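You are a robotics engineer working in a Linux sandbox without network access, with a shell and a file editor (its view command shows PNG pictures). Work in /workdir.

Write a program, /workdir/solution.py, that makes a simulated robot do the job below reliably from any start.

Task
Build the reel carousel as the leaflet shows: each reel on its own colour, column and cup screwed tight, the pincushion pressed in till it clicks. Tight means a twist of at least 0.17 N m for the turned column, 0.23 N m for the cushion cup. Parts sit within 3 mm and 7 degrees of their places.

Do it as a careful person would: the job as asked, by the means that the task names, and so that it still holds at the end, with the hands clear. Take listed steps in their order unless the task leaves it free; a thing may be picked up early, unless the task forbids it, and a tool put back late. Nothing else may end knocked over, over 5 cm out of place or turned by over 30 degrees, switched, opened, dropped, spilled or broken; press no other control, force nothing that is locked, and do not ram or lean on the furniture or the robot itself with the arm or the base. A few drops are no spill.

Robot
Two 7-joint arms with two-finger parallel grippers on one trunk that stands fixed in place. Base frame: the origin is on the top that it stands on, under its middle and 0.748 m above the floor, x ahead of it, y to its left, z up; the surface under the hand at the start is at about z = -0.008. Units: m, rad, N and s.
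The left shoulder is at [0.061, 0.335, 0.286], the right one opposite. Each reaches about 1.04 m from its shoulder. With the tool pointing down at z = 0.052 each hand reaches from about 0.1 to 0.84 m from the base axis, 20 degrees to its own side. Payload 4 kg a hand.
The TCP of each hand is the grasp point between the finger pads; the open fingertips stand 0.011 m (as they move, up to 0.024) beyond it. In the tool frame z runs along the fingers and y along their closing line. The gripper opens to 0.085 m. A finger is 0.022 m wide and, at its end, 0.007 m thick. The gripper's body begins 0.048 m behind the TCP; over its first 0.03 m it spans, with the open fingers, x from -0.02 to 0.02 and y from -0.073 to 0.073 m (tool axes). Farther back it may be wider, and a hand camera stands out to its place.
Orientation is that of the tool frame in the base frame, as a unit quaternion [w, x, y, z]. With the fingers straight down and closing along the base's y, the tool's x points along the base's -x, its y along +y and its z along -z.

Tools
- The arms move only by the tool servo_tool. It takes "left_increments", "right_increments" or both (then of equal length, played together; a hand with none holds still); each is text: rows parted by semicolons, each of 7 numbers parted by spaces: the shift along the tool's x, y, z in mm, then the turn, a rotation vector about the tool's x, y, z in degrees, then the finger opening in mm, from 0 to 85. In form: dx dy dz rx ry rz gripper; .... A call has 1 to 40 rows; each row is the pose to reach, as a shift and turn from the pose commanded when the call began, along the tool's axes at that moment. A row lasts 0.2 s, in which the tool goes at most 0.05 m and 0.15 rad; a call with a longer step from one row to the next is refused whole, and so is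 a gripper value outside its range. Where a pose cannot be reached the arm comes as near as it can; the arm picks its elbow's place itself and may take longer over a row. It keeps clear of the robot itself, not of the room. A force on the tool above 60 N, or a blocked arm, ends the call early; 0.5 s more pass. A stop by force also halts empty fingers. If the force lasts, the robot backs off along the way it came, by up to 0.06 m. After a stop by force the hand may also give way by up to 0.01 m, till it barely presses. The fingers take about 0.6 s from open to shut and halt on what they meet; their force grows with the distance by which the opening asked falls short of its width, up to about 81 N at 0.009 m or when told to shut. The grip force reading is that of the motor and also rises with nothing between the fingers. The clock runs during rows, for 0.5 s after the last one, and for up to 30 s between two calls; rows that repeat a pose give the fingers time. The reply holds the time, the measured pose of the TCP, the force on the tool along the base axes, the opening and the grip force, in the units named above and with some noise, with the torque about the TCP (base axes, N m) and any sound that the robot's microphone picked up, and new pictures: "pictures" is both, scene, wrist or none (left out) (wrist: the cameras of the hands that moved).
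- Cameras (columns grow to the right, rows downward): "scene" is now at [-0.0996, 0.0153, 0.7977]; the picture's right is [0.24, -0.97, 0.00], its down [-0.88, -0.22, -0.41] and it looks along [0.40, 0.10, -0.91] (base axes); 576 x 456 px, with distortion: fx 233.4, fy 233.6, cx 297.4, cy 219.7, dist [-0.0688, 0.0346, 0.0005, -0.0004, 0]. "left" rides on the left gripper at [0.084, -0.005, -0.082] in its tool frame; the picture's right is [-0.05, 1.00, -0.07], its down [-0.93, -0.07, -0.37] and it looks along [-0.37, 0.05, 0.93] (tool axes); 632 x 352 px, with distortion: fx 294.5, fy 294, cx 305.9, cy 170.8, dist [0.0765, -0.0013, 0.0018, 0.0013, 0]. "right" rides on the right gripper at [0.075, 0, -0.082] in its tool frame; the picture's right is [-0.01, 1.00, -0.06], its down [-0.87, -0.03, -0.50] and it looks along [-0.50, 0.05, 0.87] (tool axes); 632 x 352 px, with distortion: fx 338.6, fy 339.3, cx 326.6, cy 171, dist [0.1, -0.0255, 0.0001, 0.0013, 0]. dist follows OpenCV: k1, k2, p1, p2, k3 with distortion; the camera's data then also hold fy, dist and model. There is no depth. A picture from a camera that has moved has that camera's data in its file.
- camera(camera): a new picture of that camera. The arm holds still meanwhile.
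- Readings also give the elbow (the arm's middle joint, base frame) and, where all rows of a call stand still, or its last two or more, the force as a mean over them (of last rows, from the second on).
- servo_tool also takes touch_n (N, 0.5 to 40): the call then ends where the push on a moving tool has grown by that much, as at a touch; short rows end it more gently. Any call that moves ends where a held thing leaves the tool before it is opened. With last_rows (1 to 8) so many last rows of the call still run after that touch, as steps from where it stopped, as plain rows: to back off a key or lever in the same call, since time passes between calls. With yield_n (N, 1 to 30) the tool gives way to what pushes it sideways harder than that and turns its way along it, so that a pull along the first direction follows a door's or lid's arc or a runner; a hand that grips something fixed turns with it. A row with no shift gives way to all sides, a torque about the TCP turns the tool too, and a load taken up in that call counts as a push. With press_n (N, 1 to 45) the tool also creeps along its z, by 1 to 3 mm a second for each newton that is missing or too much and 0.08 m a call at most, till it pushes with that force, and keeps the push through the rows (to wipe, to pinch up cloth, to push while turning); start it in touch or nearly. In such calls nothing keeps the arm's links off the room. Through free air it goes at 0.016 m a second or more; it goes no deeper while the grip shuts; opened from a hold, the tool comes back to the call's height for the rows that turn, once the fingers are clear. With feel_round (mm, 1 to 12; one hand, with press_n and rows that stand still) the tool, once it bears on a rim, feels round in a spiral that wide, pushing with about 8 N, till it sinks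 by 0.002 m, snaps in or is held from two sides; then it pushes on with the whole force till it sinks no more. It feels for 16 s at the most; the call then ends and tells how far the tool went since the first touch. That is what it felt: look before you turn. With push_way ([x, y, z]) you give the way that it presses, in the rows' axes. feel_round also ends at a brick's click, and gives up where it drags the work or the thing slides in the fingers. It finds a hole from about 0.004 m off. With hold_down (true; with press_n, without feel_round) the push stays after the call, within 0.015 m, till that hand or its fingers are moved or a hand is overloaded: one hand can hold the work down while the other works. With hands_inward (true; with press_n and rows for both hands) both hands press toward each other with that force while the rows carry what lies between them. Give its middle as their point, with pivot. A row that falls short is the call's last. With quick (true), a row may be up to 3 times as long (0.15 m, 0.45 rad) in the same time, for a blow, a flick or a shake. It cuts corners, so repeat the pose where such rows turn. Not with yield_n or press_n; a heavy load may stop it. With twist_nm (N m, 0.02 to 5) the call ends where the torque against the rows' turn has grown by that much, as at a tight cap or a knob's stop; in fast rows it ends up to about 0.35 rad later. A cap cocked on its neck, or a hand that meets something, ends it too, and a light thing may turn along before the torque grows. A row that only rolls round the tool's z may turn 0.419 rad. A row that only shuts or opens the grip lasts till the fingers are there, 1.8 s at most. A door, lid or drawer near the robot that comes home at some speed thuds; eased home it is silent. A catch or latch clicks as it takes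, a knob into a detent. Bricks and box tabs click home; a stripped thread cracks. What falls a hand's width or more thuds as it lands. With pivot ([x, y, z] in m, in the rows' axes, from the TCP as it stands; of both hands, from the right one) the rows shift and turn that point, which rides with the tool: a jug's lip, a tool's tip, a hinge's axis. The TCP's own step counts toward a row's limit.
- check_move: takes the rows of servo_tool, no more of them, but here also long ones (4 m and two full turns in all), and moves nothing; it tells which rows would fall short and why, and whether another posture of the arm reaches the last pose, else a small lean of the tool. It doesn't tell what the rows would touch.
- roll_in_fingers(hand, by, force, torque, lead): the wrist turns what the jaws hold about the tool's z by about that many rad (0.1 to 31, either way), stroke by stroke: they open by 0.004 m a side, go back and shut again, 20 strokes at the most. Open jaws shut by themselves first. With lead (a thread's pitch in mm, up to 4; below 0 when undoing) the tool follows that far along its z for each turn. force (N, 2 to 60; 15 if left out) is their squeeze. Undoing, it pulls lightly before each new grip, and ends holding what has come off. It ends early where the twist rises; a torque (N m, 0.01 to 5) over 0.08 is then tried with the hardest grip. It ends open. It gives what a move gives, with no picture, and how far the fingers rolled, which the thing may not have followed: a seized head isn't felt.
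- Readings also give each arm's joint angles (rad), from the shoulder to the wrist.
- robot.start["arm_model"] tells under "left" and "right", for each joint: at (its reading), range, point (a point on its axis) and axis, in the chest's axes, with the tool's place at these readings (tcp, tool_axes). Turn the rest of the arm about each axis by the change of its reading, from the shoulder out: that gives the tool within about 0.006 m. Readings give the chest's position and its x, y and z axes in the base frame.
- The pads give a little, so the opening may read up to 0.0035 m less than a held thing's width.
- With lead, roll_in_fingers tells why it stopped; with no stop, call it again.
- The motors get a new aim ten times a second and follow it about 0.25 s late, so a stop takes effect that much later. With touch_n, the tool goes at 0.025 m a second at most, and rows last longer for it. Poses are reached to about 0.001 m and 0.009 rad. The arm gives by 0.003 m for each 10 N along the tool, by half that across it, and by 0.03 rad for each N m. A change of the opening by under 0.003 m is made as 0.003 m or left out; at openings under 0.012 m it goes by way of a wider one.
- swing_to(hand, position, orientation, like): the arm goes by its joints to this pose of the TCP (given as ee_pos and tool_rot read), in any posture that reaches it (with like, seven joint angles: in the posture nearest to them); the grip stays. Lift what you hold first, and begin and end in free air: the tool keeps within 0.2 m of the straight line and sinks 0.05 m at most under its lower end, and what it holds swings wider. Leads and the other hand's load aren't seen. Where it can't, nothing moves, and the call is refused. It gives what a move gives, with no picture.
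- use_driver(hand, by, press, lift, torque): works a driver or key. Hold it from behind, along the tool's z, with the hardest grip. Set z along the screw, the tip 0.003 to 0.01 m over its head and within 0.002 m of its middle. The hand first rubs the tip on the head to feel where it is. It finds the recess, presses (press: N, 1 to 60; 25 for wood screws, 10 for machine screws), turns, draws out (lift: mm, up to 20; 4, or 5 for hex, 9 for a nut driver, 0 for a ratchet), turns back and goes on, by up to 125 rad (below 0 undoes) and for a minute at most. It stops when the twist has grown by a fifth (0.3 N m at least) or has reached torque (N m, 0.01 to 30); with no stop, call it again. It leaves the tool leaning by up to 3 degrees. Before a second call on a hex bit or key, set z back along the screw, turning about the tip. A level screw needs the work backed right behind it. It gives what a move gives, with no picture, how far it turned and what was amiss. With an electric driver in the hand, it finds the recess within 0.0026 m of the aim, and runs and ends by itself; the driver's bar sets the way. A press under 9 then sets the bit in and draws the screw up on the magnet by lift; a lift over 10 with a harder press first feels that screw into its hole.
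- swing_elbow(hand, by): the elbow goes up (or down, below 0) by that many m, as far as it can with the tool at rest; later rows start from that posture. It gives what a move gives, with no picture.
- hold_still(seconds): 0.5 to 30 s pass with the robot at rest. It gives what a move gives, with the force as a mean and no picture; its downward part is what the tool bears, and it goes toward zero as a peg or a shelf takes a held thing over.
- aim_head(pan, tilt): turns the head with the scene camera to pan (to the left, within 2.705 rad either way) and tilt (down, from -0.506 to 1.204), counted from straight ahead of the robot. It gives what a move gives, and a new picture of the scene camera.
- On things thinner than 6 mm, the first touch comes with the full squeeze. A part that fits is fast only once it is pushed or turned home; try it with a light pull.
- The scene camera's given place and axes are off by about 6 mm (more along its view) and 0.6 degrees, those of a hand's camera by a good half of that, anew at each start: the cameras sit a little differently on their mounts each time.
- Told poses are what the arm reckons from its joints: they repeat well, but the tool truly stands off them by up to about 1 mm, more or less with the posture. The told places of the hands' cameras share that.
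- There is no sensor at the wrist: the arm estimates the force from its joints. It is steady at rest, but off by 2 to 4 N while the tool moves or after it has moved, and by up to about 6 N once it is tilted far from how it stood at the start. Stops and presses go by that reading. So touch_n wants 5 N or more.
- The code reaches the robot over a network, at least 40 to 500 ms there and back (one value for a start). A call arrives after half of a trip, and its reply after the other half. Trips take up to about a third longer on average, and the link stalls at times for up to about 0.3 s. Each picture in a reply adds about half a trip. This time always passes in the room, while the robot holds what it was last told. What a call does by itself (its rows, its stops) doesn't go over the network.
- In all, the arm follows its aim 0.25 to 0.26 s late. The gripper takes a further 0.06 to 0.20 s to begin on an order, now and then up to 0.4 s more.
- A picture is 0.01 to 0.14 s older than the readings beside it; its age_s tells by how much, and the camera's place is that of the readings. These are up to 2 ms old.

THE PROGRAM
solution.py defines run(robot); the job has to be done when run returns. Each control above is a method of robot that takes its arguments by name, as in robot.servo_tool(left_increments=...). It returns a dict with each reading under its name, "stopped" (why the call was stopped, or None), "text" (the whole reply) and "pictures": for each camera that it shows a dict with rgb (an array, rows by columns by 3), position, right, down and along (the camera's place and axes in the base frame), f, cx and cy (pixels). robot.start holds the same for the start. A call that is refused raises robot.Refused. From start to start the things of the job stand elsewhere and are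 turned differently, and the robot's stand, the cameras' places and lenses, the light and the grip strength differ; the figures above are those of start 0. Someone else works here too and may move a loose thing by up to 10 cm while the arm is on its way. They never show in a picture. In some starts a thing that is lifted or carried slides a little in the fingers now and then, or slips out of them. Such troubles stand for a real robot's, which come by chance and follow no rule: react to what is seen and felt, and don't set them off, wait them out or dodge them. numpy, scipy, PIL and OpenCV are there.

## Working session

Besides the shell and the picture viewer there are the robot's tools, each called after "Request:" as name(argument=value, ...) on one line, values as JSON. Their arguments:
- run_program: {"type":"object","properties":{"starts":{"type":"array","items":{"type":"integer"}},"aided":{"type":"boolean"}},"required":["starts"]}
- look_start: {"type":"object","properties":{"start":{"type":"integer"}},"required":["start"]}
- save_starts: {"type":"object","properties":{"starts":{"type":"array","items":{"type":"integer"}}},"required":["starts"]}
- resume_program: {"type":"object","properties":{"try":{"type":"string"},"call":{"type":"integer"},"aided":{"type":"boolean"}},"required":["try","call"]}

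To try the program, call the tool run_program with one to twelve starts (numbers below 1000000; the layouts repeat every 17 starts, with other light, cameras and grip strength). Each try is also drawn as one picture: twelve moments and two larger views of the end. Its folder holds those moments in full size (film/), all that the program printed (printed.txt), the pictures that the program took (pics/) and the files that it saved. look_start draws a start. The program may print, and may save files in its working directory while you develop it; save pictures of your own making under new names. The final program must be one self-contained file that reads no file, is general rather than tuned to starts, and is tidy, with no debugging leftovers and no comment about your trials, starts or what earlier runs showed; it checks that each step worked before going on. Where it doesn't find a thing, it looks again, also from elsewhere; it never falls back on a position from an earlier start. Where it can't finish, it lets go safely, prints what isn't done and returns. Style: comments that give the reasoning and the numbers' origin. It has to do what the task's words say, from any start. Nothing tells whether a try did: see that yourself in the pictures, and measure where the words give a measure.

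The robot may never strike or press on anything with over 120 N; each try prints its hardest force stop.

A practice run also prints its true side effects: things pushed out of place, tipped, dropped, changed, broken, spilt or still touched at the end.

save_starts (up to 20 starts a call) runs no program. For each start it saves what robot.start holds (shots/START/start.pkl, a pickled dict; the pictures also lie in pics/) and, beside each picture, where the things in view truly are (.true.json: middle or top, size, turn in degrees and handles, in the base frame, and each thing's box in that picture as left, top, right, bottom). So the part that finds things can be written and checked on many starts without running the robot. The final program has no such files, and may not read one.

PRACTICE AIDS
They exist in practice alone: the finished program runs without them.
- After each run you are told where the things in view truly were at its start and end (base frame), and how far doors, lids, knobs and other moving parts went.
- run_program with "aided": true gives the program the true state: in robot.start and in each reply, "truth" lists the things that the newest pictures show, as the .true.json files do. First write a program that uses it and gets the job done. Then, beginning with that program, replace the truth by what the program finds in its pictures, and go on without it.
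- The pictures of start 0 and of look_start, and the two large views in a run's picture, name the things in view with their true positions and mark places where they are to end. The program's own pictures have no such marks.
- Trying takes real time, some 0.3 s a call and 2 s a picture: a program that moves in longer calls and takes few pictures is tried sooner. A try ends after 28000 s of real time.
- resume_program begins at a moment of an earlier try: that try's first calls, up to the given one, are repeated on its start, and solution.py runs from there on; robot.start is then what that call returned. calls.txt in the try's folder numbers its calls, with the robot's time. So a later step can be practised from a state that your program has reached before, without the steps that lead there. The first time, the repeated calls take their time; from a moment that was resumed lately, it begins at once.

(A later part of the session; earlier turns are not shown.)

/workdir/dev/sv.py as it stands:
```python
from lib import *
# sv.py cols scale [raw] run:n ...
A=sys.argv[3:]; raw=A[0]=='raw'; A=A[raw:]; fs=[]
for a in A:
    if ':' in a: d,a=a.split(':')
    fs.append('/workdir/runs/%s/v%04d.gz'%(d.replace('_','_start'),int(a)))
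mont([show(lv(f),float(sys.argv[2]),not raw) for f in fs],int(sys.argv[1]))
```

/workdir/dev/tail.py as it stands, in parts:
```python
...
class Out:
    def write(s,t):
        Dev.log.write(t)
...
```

```bash
cd /workdir && sed -n '/== pick.*shelf/,$p' runs/016_start9/log.txt | grep -v '^  base\|picture' | awk '/== finish.*cup/{s=1} /twist 0|twist -/{print; next} /seen cup/{s=0} !s' | cut -c1-220 | head -120
```

```text
== pick #367 t730 shelf
  grasp shelf[475. 370.   9.] left h1.05 l0.00 cpu0.2
  #368 t738 r n32  [ 132.8 -619.2  357.9] h-1.31 l0.00 F [-0.3, -2.9, 0.1] Mz 0.07 w43.2/43 g0 e0.01 
  #369 t743 l n17  [474.7 370.2  79.7] h1.05 l-0.00 F [2.0, 0.5, 0.8] Mz 0.0 w39.3/39 g0 e0.06 
  confirm [-0.1  1.6  0. ] m0.86  err[1.  0.1 0.3] tilt0 thimble
  #371 t744 l n1  [475.  370.6  65.4] h1.05 l-0.00 F [0.4, -0.6, 1.3] Mz 0.12 w39.3/39 g0 e0.06 
  #372 t746 l n7 {'touch_n': 8} [475.  371.5  32.6] h1.05 l0.00 F [-0.4, 0.9, 0.3] Mz 0.09 w39.3/39 g0 e0.06 
  #373 t748 l n1  [475.1 371.4  32.8] h1.05 l0.00 F [-0.4, 0.9, 0.7] Mz 0.08 w26.8/0 g47 e0.06 
  #374 t749 l n5  [475.  371.8  81.5] h1.05 l0.00 F [0.1, -2.2, -2.4] Mz 0.1 w26.8/0 g46 e0.06 
== deliver #374 t749
  #375 t755 l n24  [315.6 179.9 188.9] h-1.29 l0.01 F [-1.3, -0.6, 1.0] Mz 0.03 w26.8/0 g47 e0.01 
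  load d [ 0.3  0.  -0. ] foot [ 0.1  0.  34. ] tilt-0.000 share0.76 m0.76  err[ 0.5 -1.1  0.4] tilt0 thimble cpu0.1
  #377 t757 l n1  [315.9 180.5 181.9] h-1.29 l0.01 F [-1.0, -0.6, 1.8] Mz 0.03 w26.8/0 g48 e0.01 
  #378 t758 l n1  [315.6 180.5 177. ] h-1.29 l-0.00 F [-0.2, 0.0, -0.5] Mz 0.07 w26.8/0 g46 e0.01 
  #379 t762 l n16 {'touch_n': 5} [315.5 180.2 145.6] h-1.29 l0.00 F [-0.2, 0.1, 1.8] Mz -0.03 w26.8/0 g47 e0.01 
  #380 t764 l n6 {'press_n': 6} [315.8 180.1 145.6] h-1.29 l0.00 F [-0.7, 0.5, 4.8] Mz -0.03 w26.8/0 g47 e0.01 
  #381 t765 l n1  [315.7 180.  144.5] h-1.30 l0.01 F [-1.6, -1.0, 1.6] Mz 0.03 w39.6/39 g0 e0.01 
== finish #381 t765 shelf[316. 180. 122.]
  #382 t766 l n5  [315.4 179.5 192.7] h-1.30 l0.01 F [-1.6, 0.3, -1.0] Mz -0.11 w39.6/39 g0 e0.01 
   seen shelf [ 0.   0.1 -2.8] felt [ 0.1 -0.2 -2.4] yaw -0.002 match 0.79  err[ 0.5 -1.6  2.3] tilt0 thimble
== pick #383 t766 cup
  grasp cup[471. -14.  11.] left h5.50 l-0.00 cpu0.5
  #384 t770 l n10  [471.2 -13.   76. ] h-0.78 l-0.00 F [-0.3, -0.9, 1.1] Mz 0.02 w52.4/52 g0 e0.01 
  confirm [ 3.1 -2.3  0. ] m0.79  err[ 0.9 -1.4  0.3] tilt0 cushion
  #386 t772 l n1  [474.5 -16.6  61.9] h-0.79 l0.00 F [1.4, 0.1, -0.3] Mz -0.03 w52.4/52 g0 e0.01 
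  #387 t774 l n7 {'touch_n': 8} [473.6 -15.7  27.6] h-0.79 l0.00 F [-0.9, 0.0, 1.8] Mz 0.12 w52.4/52 g0 e0.01 
  #388 t775 l n1  [474.  -16.6  27.9] h-0.78 l-0.00 F [-0.4, 0.9, 2.1] Mz 0.08 w52.4/52 g0 e0.01 
  #389 t777 l n1  [474.  -16.6  28.1] h-0.78 l-0.01 F [-0.6, 0.8, 2.1] Mz 0.08 w40.0/0 g46 e0.01 
  #390 t779 l n5  [473.7 -16.4  76.1] h-0.78 l-0.01 F [-3.0, -2.4, -0.5] Mz -0.05 w40.0/0 g46 e0.01 
== deliver #390 t779
  #391 t782 l n12  [316.7 179.8 185.3] h-0.53 l-0.00 F [-0.2, 1.1, 0.5] Mz 0.01 w40.0/0 g47 e0.00 
  load d [-2.1  0.2  3.4] foot [-2.6  0.2 32.7] tilt-0.009 share0.60 m0.67  err[-0.5 -0.3 -2.9] tilt0 cushion cpu0.0
  #393 t784 l n1  [317.8 179.8 179.8] h-0.53 l-0.01 F [-0.1, 0.2, 0.6] Mz -0.08 w40.0/0 g46 e0.00 
  #394 t784 l n1  [318.  179.7 175.9] h-0.53 l-0.02 F [-1.3, -0.9, -0.5] Mz -0.09 w40.0/0 g46 e0.00 
  #395 t786 l n7 {'touch_n': 5} [316.9 179.1 167.7] h-0.53 l-0.02 F [-2.0, -0.3, 2.9] Mz 0.09 w40.0/0 g47 e0.00 stopped in row 7 (left hand): TOUCH
  #396 t788 l n6 {'press_n': 8} [316.9 179.1 167.5] h-0.53 l-0.02 F [-2.9, 0.6, 7.1] Mz 0.1 w40.0/0 g46 e0.00 
  #397 t790 l n5  [317.1 179.6 164.1] h-2.24 l0.00 F [1.1, 0.3, -3.6] Mz -0.02 w40.0/0 g46 e0.12 
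  #398 t792 l n1  [317.6 179.3 164.6] h-2.24 l0.00 F [1.7, 0.3, 1.5] Mz -0.08 w52.8/52 g0 e0.12 
   twist -0.04
   twist 0.11
   twist 0.09
   twist -0.07
   twist 0.08
   twist -0.04
   twist 0.18
   twist 0.17
   twist 0.03
   twist -0.12
   twist -0.01
   twist 0.26
   twist 0.53
   seen cup [ 0.2  0.2 -3.4] felt [3.1 1.  0. ] yaw 0.004 match 0.83 
== pick #494 t956 pincushion
  grasp pincushion[ 500. -268.   16.] right h1.57 l-0.00 cpu0.2
  #495 t961 l n17  [231.1 575.3 358.8] h0.96 l-0.00 F [0.9, -3.4, -0.5] Mz -0.07 w52.8/52 g0 e0.02 
  #496 t968 r n30  [ 499.4 -267.    80.8] h1.57 l-0.00 F [-0.9, -2.4, 1.9] Mz 0.07 w57.2/57 g0 e0.07 
  confirm [-0.1  0.3  0. ] m0.79  err[-0.5 -0.4 -0.2] tilt0 red
  #498 t969 r n1  [ 499.4 -267.7   66. ] h1.57 l-0.00 F [-3.8, -0.7, 1.6] Mz 0.15 w57.2/57 g0 e0.07 
  #499 t972 r n7 {'touch_n': 8} [ 499.9 -267.3   31.4] h1.56 l-0.00 F [-0.6, -1.5, -0.3] Mz 0.04 w57.2/57 g0 e0.06 
  #500 t972 r n1  [ 499.6 -267.5   32.5] h1.57 l0.01 F [-0.2, -2.9, 1.8] Mz 0.2 w57.2/57 g0 e0.06 
  #501 t974 r n1  [ 499.3 -267.6   32.6] h1.57 l0.01 F [-0.2, -2.4, 1.0] Mz 0.12 w45.2/0 g47 e0.06 
  #502 t976 r n5  [ 499.2 -267.7   80.5] h1.57 l0.01 F [-0.9, -1.1, 0.1] Mz -0.05 w45.2/0 g47 e0.07 
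== deliver #502 t976
  #503 t981 r n19  [321.6 181.2 208.6] h1.05 l0.01 F [-1.1, -1.3, 3.0] Mz 0.04 w45.2/0 g46 e0.05 
  load d [-7.2  0.5 -1. ] foot [-6.8  0.5 32.8] tilt-0.375 share0.39 m0.90  cpu0.1
== deliver #504 t981
  #505 t983 r n5  [316.8 176.1 207.5] h1.04 l-0.38 F [-1.6, 0.4, 1.6] Mz 0.01 w45.2/0 g47 e0.07 
  load d [-0. -0.  0.] foot [-6.8  0.5 32.8] tilt0.000 share0.39 m0.81  cpu0.1
  #507 t985 r n1  [315.9 176.4 200. ] h1.05 l-0.38 F [0.9, -2.4, 1.5] Mz 0.18 w44.9/0 g47 e0.07 
  #508 t986 r n1  [316.3 176.6 195. ] h1.05 l-0.38 F [-0.2, -2.8, 1.9] Mz 0.35 w44.9/0 g46 e0.07 
  #509 t988 r n7 {'touch_n': 5} [316.4 176.9 186.8] h1.04 l-0.38 F [-0.8, -2.3, 0.7] Mz 0.17 w45.2/0 g47 e0.07 stopped in row 7 (right hand): TOUCH
  #510 t990 r n6 {'press_n': 10} [317.2 176.9 186. ] h1.04 l-0.39 F [-1.4, -4.2, 9.1] Mz 0.03 w45.2/0 g47 e0.07 
  #511 t991 r n1  [316.3 176.5 182.1] h1.04 l-0.38 F [-0.3, -1.6, 1.2] Mz 0.18 w57.2/57 g0 e0.07 
== finish #511 t991 pincushion[321. 182. 170.]
  #512 t993 r n5  [316.7 176.7 230.5] h1.04 l-0.38 F [-2.3, -3.0, 1.1] Mz 0.0 w57.2/57 g0 e0.07 
  #513 t995 r n1  [315.6 177.1 230.1] h1.04 l-0.38 F [-1.3, -1.6, 1.4] Mz 0.03 w0.0/0 g38 e0.07 
  #514 t996 r n1  [317.4 174.7 219.2] h1.04 l-0.38 F [-1.0, 0.4, 0.8] Mz 0.01 w0.0/0 g37 e0.07 
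  #515 t997 r n5 {'touch_n': 6} [316.5 174.2 211.3] h1.04 l-0.38 F [-2.6, 1.0, 2.6] Mz -0.1 w0.0/0 g38 e0.07 stopped in row 5 (right hand): TOUCH
  #516 t1000 r n8 {'press_n': 40} [316.5 175.  211. ] h1.04 l-0.40 F [-7.3, -14.2, 40.6] Mz -0.07 w0.0/0 g37 e0.07 
   pushed [0.2  0.69 1.73]
  #517 t1001 r n1  [316.4 174.7 211.4] h1.04 l-0.36 F [-1.1, -0.8, 3.1] Mz -0.23 w0.0/0 g37 e0.07 
  #518 t1002 r n1  [316.5 174.2 208.5] h1.04 l-0.36 F [-1.3, -0.2, 1.4] Mz -0.04 w77.6/77 g0 e0.07 
   seen pincushion [-0.3 -1.   1.7] felt [1.2 0.6 2.5] yaw -0.003 match 0.88 
== pick #519 t1002 thimble
  grasp thimble[309. -27.  10.] right h1.05 l-0.00 cpu0.4
  #520 t1006 r n11  [309.2 -28.3  74.1] h1.05 l0.00 F [-0.9, -2.2, 0.7] Mz -0.09 w29.6/30 g0 e0.08 
  confirm [ 0.8 -0.8  0. ] m0.66  err[ 0.  -0.   0.3] tilt0 steel
  #522 t1008 r n1  [309.9 -27.6  59.4] h1.04 l0.00 F [-1.7, -0.6, 2.0] Mz 0.14 w29.6/30 g0 e0.07 
  #523 t1010 r n7 {'touch_n': 8} [309.6 -28.   25.6] h1.05 l0.00 F [-2.4, -0.5, 0.4] Mz 0.18 w29.6/30 g0 e0.07 
  #524 t1011 r n1  [309.7 -27.9  25.8] h1.05 l-0.00 F [-2.3, -0.6, 0.9] Mz 0.17 w18.5/0 g47 e0.07 
  #525 t1013 r n5  [309.9 -28.2  74.5] h1.05 l-0.00 F [0.0, -0.8, -0.3] Mz -0.04 w18.5/0 g46 e0.08 
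== deliver #525 t1013
  #526 t1015 r n8  [324.2 141.  178.6] h1.57 l-0.00 F [-0.5, -1.6, 1.1] Mz 0.09 w18.5/0 g47 e0.10 
  load d [-0.1  0.3  1. ] foot [-0.1  0.3 28. ] tilt0.001 share0.38 m0.54  err[-0.5 -0.1 -0.9] tilt0 steel cpu0.0
  #528 t1018 r n1  [322.9 141.2 170.6] h1.57 l-0.01 F [-1.3, -0.5, 1.6] Mz 0.03 w18.5/0 g47 e0.10 
  #529 t1019 r n1  [324.3 141.6 167.6] h1.57 l-0.00 F [-0.1, -2.1, 1.8] Mz 0.11 w18.5/0 g47 e0.10 
  #530 t1022 r n10 {'touch_n': 5} [323.5 141.3 148.9] h1.57 l0.00 F [-0.6, -1.5, 2.2] Mz 0.09 w18.5/0 g47 e0.10 
  #531 t1024 r n6 {'press_n': 6} [323.6 141.3 146.5] h1.57 l0.00 F [-3.1, -2.5, 7.3] Mz 0.14 w18.5/0 g46 e0.10 
  #532 t1026 r n1  [323.6 141.  146.5] h1.57 l0.00 F [-2.2, -1.2, 2.3] Mz 0.0 w30.0/30 g0 e0.10 
== finish #532 t1026 thimble[324. 141. 130.]
  #533 t1027 r n5  [323.5 141.  195. ] h1.57 l0.00 F [0.9, -0.8, 0.5] Mz -0.02 w30.0/30 g0 e0.10 
   seen thimble [-2.9 -0.5  0. ] felt [ 0.3 -0.  -3.3] yaw 0.0 match 0.00  err[-0.3  0.2  2.4] tilt0 steel
== pick #534 t1027 thimble
  grasp thimble[413. -26.  10.] right h1.57 l-0.00 cpu0.4
  #535 t1031 r n9  [412.6 -25.5  72.9] h1.57 l-0.00 F [-1.9, -0.5, 1.9] Mz 0.11 w30.0/30 g0 e0.11 
  confirm [ 1.5 -0.5  0. ] m0.66  err[-0.3 -0.   0.3] tilt0 steel
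  #537 t1032 r n1  [414.8 -26.1  59.5] h1.57 l-0.00 F [0.0, -3.1, 3.3] Mz 0.05 w30.0/30 g0 e0.10 
  #538 t1034 r n7 {'touch_n': 8} [415.2 -26.1  26. ] h1.58 l-0.00 F [-0.2, -0.1, 1.6] Mz -0.01 w30.0/30 g0 e0.10 
  #539 t1036 r n1  [415.1 -26.2  25.9] h1.58 l-0.00 F [-0.2, -1.1, 1.9] Mz 0.05 w18.5/0 g47 e0.10 
  #540 t1038 r n5  [415.2 -25.9  74.5] h1.58 l-0.00 F [-1.7, -1.0, 0.9] Mz -0.06 w18.5/0 g47 e0.11 
== deliver #540 t1038
  #541 t1041 r n14  [316.3 221.9 177.7] h1.57 l0.00 F [-0.9, 0.2, 1.5] Mz 0.11 w18.5/0 g46 e0.09 
  load d [-0.1  0.   0. ] foot [ 0.1  0.  27.1] tilt0.000 share0.44 m0.70  err[-0.8 -0.1  0.1] tilt0 steel cpu0.0
  #543 t1043 r n1  [315.8 221.3 171.6] h1.57 l-0.01 F [-1.0, -2.4, 0.4] Mz 0.1 w18.5/0 g48 e0.09 
  #544 t1044 r n1  [316.3 222.1 166.6] h1.57 l0.00 F [-1.1, -2.1, 1.8] Mz 0.01 w18.5/0 g47 e0.09 
  #545 t1046 r n10 {'touch_n': 5} [316.3 221.5 146.9] h1.56 l-0.00 F [-0.5, -1.7, 3.1] Mz 0.1 w18.5/0 g46 e0.09 
  #546 t1048 r n6 {'press_n': 6} [316.3 222.1 146. ] h1.56 l-0.01 F [-0.6, -2.7, 7.2] Mz 0.05 w18.5/0 g46 e0.09 
  #547 t1050 r n1  [316.3 222.1 145.9] h1.56 l-0.01 F [0.0, -2.0, 3.7] Mz 0.04 w30.0/30 g0 e0.09 
== finish #547 t1050 thimble[316. 222. 130.]
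  #548 t1052 r n5  [315.5 221.7 194.1] h1.56 l-0.01 F [-2.1, -2.0, 0.1] Mz -0.03 w30.0/30 g0 e0.08 
```

```bash
cd /workdir/dev && python3 sv.py 3 1 016_9:123 129 144 152 176 200 266 302 339
```

```text
Traceback (most recent call last):
  File "/workdir/dev/sv.py", line 7, in <module>
    mont([show(lv(f),float(sys.argv[2]),not raw) for f in fs],int(sys.argv[1]))
               ~~^^^
  File "/workdir/dev/lib.py", line 51, in lv
    p=pickle.load(gzip.open(f,'rb')); cam=p['cam']; v=View(p,p['corr']); v.p=p; v.cam=cam; v.file=f
                  ~~~~~~~~~^^^^^^^^
FileNotFoundError: [Errno 2] No such file or directory: '/workdir/runs/016_start9/v0129.gz'
```

View /workdir/dev/a.png

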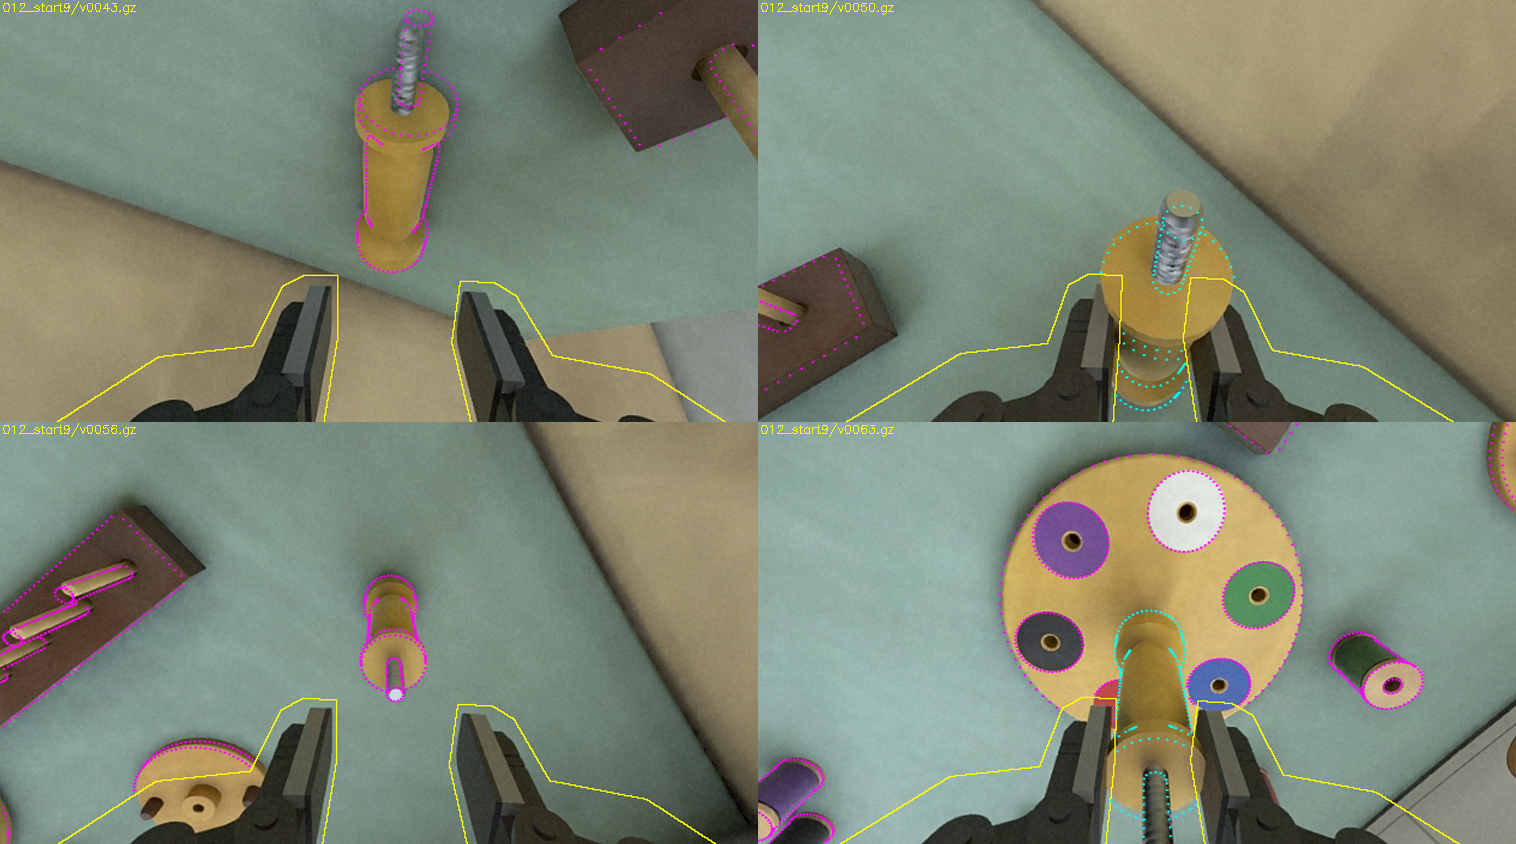

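```bash
cd /workdir/dev && python3 - <<'E'
s=open('sv.py').read()
s=s.replace("fs.append('/workdir/runs/%s/v%04d.gz'%(d.replace('_','_start'),int(a)))","fs.append(min(glob.glob('/workdir/runs/%s/v*.gz'%d.replace('_','_start')),key=lambda f:abs(int(f[-7:-3])-int(a)-.1)))")
open('sv.py','w').write(s)
E
python3 sv.py 3 1 016_9:123 129 144 176 200 266 339 391 503 493 518 533
```

```text
(no output)
```

View /workdir/dev/a.png

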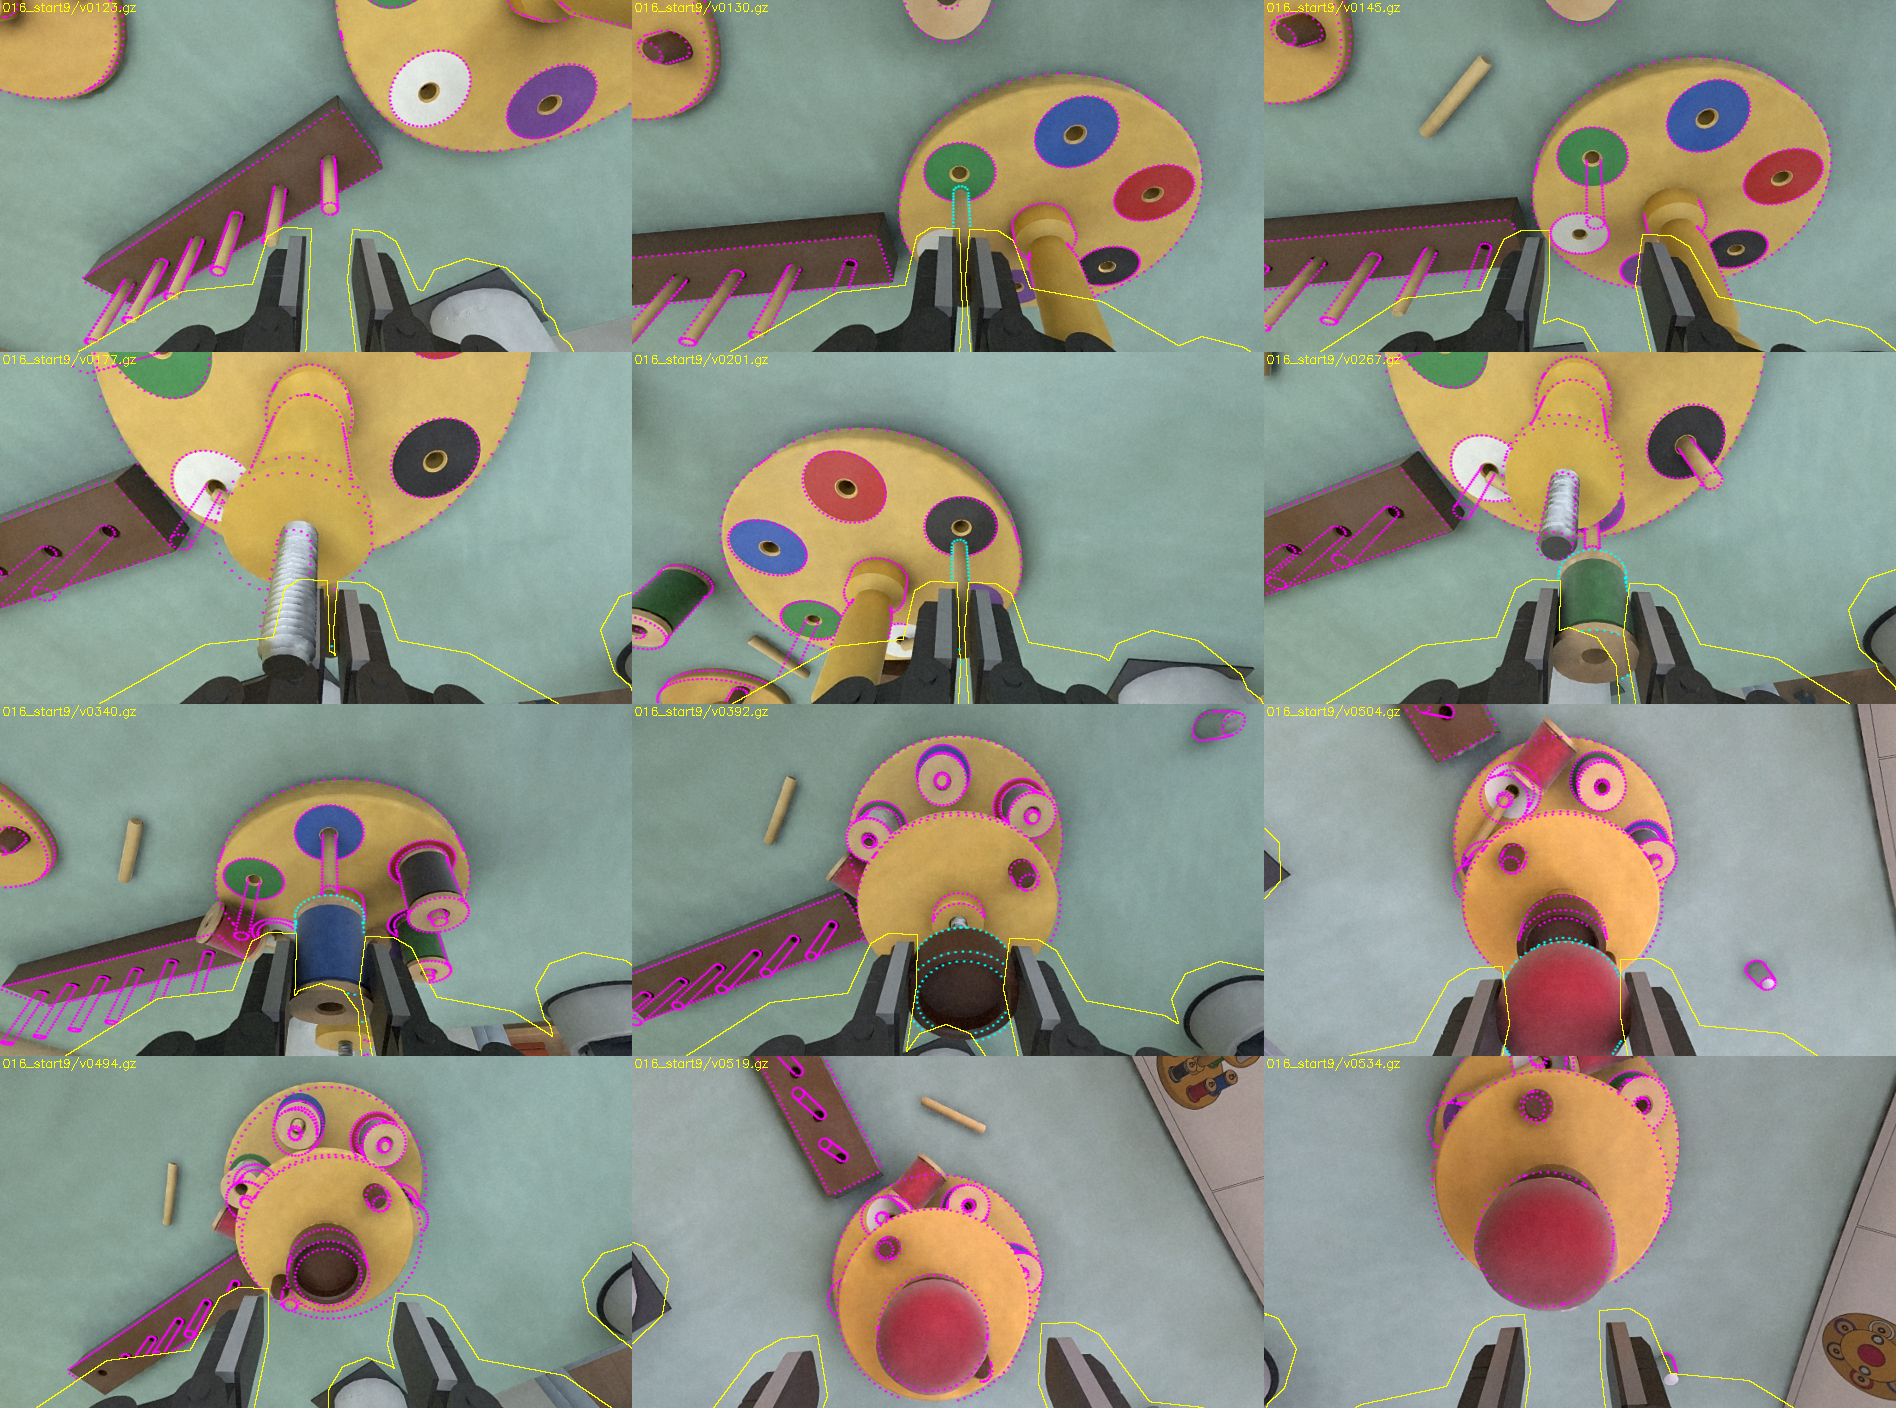

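```bash
cd /workdir && L=runs/016_start9/log.txt; sed -n '/#197 /,/#213 /p;/#247 /,/#251 /p;/#271 /,/#276 /p' $L | grep '^  #' | cut -c1-330; sed -n '/#472 /,/#494 /p' $L | cut -c1-170; grep -c -i 'click' $L; grep -i 'sound\|thud\|hear' $L | cut -c1-250 | head
```

```text
  #197 t409 l n7 {'touch_n': 8} [321.7 422.2  68.4] h-0.79 l0.20 F [-0.5, -0.4, 0.5] Mz 0.12 w20.0/20 g0 e0.09 
  #198 t410 l n1  [321.7 422.1  68.6] h-0.79 l0.20 F [-0.5, -0.5, 0.8] Mz 0.12 w7.5/0 g46 e0.09 
  #199 t412 l n5  [321.8 422.3 116.5] h-0.79 l0.20 F [0.6, -2.0, -0.4] Mz 0.05 w7.5/0 g46 e0.09 
  #200 t416 l n15  [267.9 136.5  97.9] h-1.57 l0.20 F [0.9, -1.1, 0.2] Mz 0.03 w7.5/0 g47 e0.04 
  #201 picture left
  #202 t417 l n1  [267.3 136.   91.4] h-1.57 l0.20 F [1.4, -1.2, -0.3] Mz 0.1 w7.5/0 g47 e0.04 
  #203 t418 l n1  [267.  136.2  86.9] h-1.57 l0.19 F [1.2, -1.9, 0.3] Mz 0.09 w7.5/0 g47 e0.04 
  #204 t421 l n12 {'touch_n': 5} [266.9 135.5  68.8] h-1.57 l0.20 F [0.3, -1.0, 2.8] Mz 0.09 w7.5/0 g47 e0.04 stopped in row 12 (left hand): TOUCH
  #205 t423 l n6 {'press_n': 12} [267.  135.5  68.7] h-1.57 l0.20 F [-0.4, -1.4, 11.1] Mz 0.09 w7.5/0 g47 e0.04 
  #206 t424 l n1  [267.1 135.9  67.4] h-1.57 l0.20 F [-0.2, -1.1, 1.3] Mz 0.03 w19.2/20 g0 e0.04 
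  #207 t426 l n5  [267.1 136.3 116.1] h-1.57 l0.20 F [-1.6, -1.4, 0.5] Mz -0.14 w19.2/20 g0 e0.03 
  #208 t427 l n1  [267.  136.3 115.9] h-1.57 l0.20 F [-1.7, -1.2, 0.3] Mz -0.14 w0.0/0 g34 e0.03 
  #209 t428 l n1  [267.  133.6  99.4] h-1.57 l0.20 F [0.7, -1.1, 1.3] Mz -0.01 w0.0/0 g35 e0.04 
  #210 t430 l n5 {'touch_n': 6} [267.7 133.   89.5] h-1.57 l0.20 F [0.5, -0.9, 3.2] Mz -0.05 w0.0/0 g37 e0.04 stopped in row 5 (left hand): TOUCH
  #211 t433 l n8 {'press_n': 40} [268.6 130.7  88.5] h-1.57 l0.19 F [-2.7, -0.1, 39.1] Mz 0.03 w0.0/0 g38 e0.04 
  #212 t434 l n1  [266.6 136.4 100. ] h-1.57 l0.21 F [0.4, -0.6, -1.2] Mz 0.02 w0.0/0 g35 e0.04 
  #213 t435 l n1  [266.3 136.1 100. ] h-1.57 l0.21 F [0.1, -0.8, -1.3] Mz 0.0 w40.0/40 g0 e0.03 
  #247 t493 l n1  [375.8 159.5  90.8] h-0.79 l0.01 F [1.6, -0.3, 0.8] Mz 0.03 w7.5/0 g47 e0.01 
  #248 t494 l n1  [376.  159.6  85.2] h-0.78 l-0.00 F [0.1, 0.3, -0.4] Mz 0.09 w7.5/0 g47 e0.01 
  #249 t497 l n12 {'touch_n': 5} [376.2 159.1  67.3] h-0.79 l0.00 F [1.3, -0.9, 0.5] Mz 0.01 w7.5/0 g47 e0.01 stopped in row 12 (left hand): TOUCH
  #250 t499 l n6 {'press_n': 12} [376.5 158.9  67.1] h-0.79 l0.00 F [0.2, -0.8, 11.6] Mz 0.09 w7.5/0 g47 e0.01 
  #251 t500 l n1  [376.  159.3  64.8] h-0.79 l0.01 F [-0.8, -2.2, 0.4] Mz -0.03 w20.0/20 g0 e0.02 
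  #271 picture left
  #272 t537 l n1  [266.9 136.7 113.4] h-1.57 l0.20 F [0.0, -0.2, 0.8] Mz 0.1 w30.8/0 g47 e0.05 
  #273 t538 l n1  [267.6 134.5 108.6] h-1.57 l0.21 F [0.8, 0.2, 0.4] Mz 0.11 w30.8/0 g47 e0.05 
  #274 t544 l n25 {'touch_n': 5} [267.1 135.   60.7] h-1.57 l0.20 F [0.9, -0.2, 2.6] Mz -0.1 w30.8/0 g46 e0.05 stopped in row 25 (left hand): TOUCH
  #275 t546 l n6 {'press_n': 6} [267.  135.8  60.4] h-1.57 l0.20 F [0.9, -0.6, 5.8] Mz -0.06 w30.8/0 g47 e0.05 
  #276 t547 l n1  [267.  135.8  60.4] h-1.57 l0.20 F [0.0, -0.4, 2.2] Mz 0.02 w42.4/43 g0 e0.05 
  #472 t921 l n1  [319.1 182.2 161.9] h-0.53 l0.01 F [-0.3, 1.9, 1.6] Mz 0.11 w40.0/0 g46 e0.00 
  #473 t922 l n4 {'press_n': 12} [319.2 182.3 161.9] h-0.53 l0.01 F [-2.1, 1.1, 11.3] Mz 0.12 w40.0/0 g47 e0.00 
  #474 t924 l n4 {'twist_nm': 0.25} [320.4 182.1 161.8] h-2.03 l0.01 F [1.2, 4.0, 13.7] Mz 0.04 w40.0/0 g47 e0.12 
  #475 t927 l n8  [320.5 182.  161.7] h-2.23 l0.00 F [0.1, 3.0, 15.2] Mz -0.06 w40.0/0 g47 e0.14 
  #476 t928 l n4  [319.  181.5 160.7] h-2.23 l0.00 F [0.1, -0.1, 0.6] Mz -0.05 w52.8/52 g0 e0.14 
   twist -0.01
  #477 t930 l n5  [319.3 181.5 160.8] h-0.52 l0.00 F [0.3, -0.5, 1.0] Mz 0.01 w52.8/52 g0 e0.00 
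  #478 t931 l n1  [318.2 181.1 162. ] h-0.53 l-0.00 F [0.0, -0.3, 0.7] Mz -0.07 w52.8/52 g0 e0.00 
  #479 t932 l n1  [318.5 181.5 162.2] h-0.54 l-0.00 F [0.2, 0.0, 1.6] Mz -0.11 w40.0/0 g47 e0.00 
  #480 t934 l n4 {'press_n': 12} [318.7 181.4 162.2] h-0.53 l0.00 F [-1.8, 1.1, 11.6] Mz -0.09 w40.0/0 g47 e0.00 
  #481 t936 l n4 {'twist_nm': 0.25} [319.4 182.1 162.3] h-1.43 l0.00 F [1.6, -2.4, 0.0] Mz -0.2 w40.0/0 g47 e0.06 stopped in row 3 (left hand): the torque grew by the amo
  #482 t938 l n4 {'press_n': 12} [319.5 182.  162.2] h-1.42 l0.00 F [-0.2, -1.1, 10.6] Mz -0.18 w40.0/0 g47 e0.06 
  #483 t940 l n8  [319.7 182.  162.2] h-1.61 l-0.00 F [-2.5, 0.5, 10.9] Mz 0.29 w40.0/0 g47 e0.06 
  #484 t941 l n4  [319.6 182.  160.3] h-1.63 l-0.00 F [-1.4, -1.3, 1.9] Mz 0.03 w52.8/52 g0 e0.06 
   twist 0.26
  #485 t943 l n3  [319.1 181.8 160.2] h-0.52 l0.00 F [-0.4, -1.0, 2.3] Mz 0.05 w52.8/52 g0 e0.01 
  #486 t944 l n1  [319.1 181.9 162. ] h-0.53 l0.00 F [0.1, -1.8, 1.4] Mz -0.02 w52.8/52 g0 e0.01 
  #487 t946 l n1  [319.1 181.7 162. ] h-0.54 l-0.00 F [0.7, -1.7, 1.5] Mz -0.01 w40.0/0 g46 e0.01 
  #488 t947 l n4 {'press_n': 12} [319.2 181.8 162. ] h-0.53 l-0.00 F [-1.4, -2.1, 11.7] Mz 0.0 w40.0/0 g47 e0.01 
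  #489 t948 l n4 {'twist_nm': 0.25} [319.8 181.7 162.2] h-0.57 l-0.00 F [0.9, -0.9, -0.1] Mz -0.03 w40.0/0 g47 e0.00 stopped in row 1 (left hand): the torque grew by the 
  #490 t950 l n4 {'press_n': 12} [319.9 181.6 162.2] h-0.57 l-0.00 F [-1.2, 1.3, 12.2] Mz 0.03 w40.0/0 g46 e0.00 
  #491 t952 l n8  [320.  181.8 162.1] h-0.75 l-0.01 F [1.0, 0.6, 10.3] Mz 0.46 w40.0/0 g47 e0.00 
  #492 t954 l n4  [319.1 181.5 160.1] h-0.77 l-0.00 F [1.2, -1.7, 0.3] Mz -0.07 w52.8/52 g0 e0.00 
   twist 0.53
  #493 t956 l n5  [318.8 181.9 208.2] h-0.77 l0.00 F [0.2, -2.2, -0.6] Mz -0.13 w52.8/52 g0 e0.00 
  #494 picture left
0
```

```bash
cd /workdir && cat dev/dims.py
```

```text
from lib import *
CAL=pickle.load(open('cal.pkl','rb'))
kinds=[globals()[k] for k in sys.argv[1:]]
rows={k:[] for k in kinds}; ims={k:[] for k in kinds}
for d in DIRS:
    cam,c,foot,size=CAL[d]
    for f in sorted(glob.glob(d+'/[0-9]*.pkl')):
        if pickle.load(open(f,'rb'))['cam']!=cam: continue
        v=mkview(f,None,c); T=tparts(v.p['truth'],size)
        for p in T:
            if p.kind not in kinds or norm(p.middle-v.at)>0.42: continue
            if p.upright: p.foot[2]=foot[2]+(6*size if p.kind is DOWEL else 0)
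            else: p.foot[2]=foot[2]+18.2*size
            scr=[q for q in T if q is not p]
            if Outline(v,p,scr).share<0.8: continue
            F=np.diag([.005,.005,0,0,0,.05])[[0,1,5]]
            q=fit(v,slide(v,p,disc_of(0.003,0.0007),scr)[0],F,scr); o=Outline(v,q,scr); o.snap(2)
            ims[p.kind].append((norm(p.middle-v.at),draw(v,[q],out=260,screens=scr,text='%.2f %.2f'%(o.match(),norm(p.middle-v.at)))))
            k=p.kind; P=o.points; m0=o.misfit(q); cols=[]; names=[]
            def col(D): 
                o.points=P+0.01*D; r=(o.misfit(q)-m0)/0.01; o.points=P; return r
            groups={}
            for x,corners,_ in k.solids:
                R=(P-[x,0,0])*[1,1,0]; r=norm(R); C=corners[1:-1]
                on=(abs(np.interp(P[:,2],C[:,1],C[:,0],left=-9,right=-9)-r)<0.01)
                for i in range(len(C)):
                    w=(np.interp(P[:,2],C[:,1],np.eye(len(C))[i])*on)[:,None]
                    for nm,D in(('r',unit(R)*w),('z',UP*w)): groups[(nm,)+tuple(C[i])]=groups.get((nm,)+tuple(C[i]),0)+D
                if x: groups['x',abs(x),0]=groups.get(('x',abs(x),0),0)+on[:,None]*np.array([np.sign(x),0,0])
            for x,y,rad,z in k.marks:
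                R=(P-[x,y,z]); on=((abs(norm(R)-rad)<0.01)&(abs(R[:,2])<0.01))[:,None]
                groups['mr',rad,z]=groups.get(('mr',rad,z),0)+unit(R)*on
                if x or y: groups['ring',rad,z]=groups.get(('ring',rad,z),0)+unit(np.array([x,y,0]))*on
            A=np.column_stack([col(D) for D in groups.values()])
            N=np.column_stack([col(np.tile(q.axes.T@e,(len(P),1))) for e in np.eye(3)[:2]]+[col(np.cross(q.axes.T@UP,P)/50)])
            rows[k].append((A,N,m0,list(groups)))
for k in kinds:
    x=np.zeros(rows[k][0][0].shape[1]); ns=[np.zeros(3) for _ in rows[k]]
    for it in range(12):
        H=np.eye(len(x))*3; g=0
        for i,(A,N,m,names) in enumerate(rows[k]):
            w=1/(1+((m+A@x+N@ns[i])/0.7)**2); G=np.linalg.inv(N.T*w@N+1e-3*np.eye(3))@(N.T*w)
            ns[i]=-G@(m+A@x); A2=A-N@(G@A); m2=m-N@(G@m); H=H+A2.T*w@A2; g=g+A2.T*w@m2
        x=-np.linalg.solve(H,g)
    print(k.name,len(rows[k]),'; '.join('%s(%g,%g) %+.2f'%(*n,a) for n,a in zip(names,x)))
mont([a for k in kinds for _,a in sorted(ims[k],key=lambda t:t[0])[:6]],6)
```

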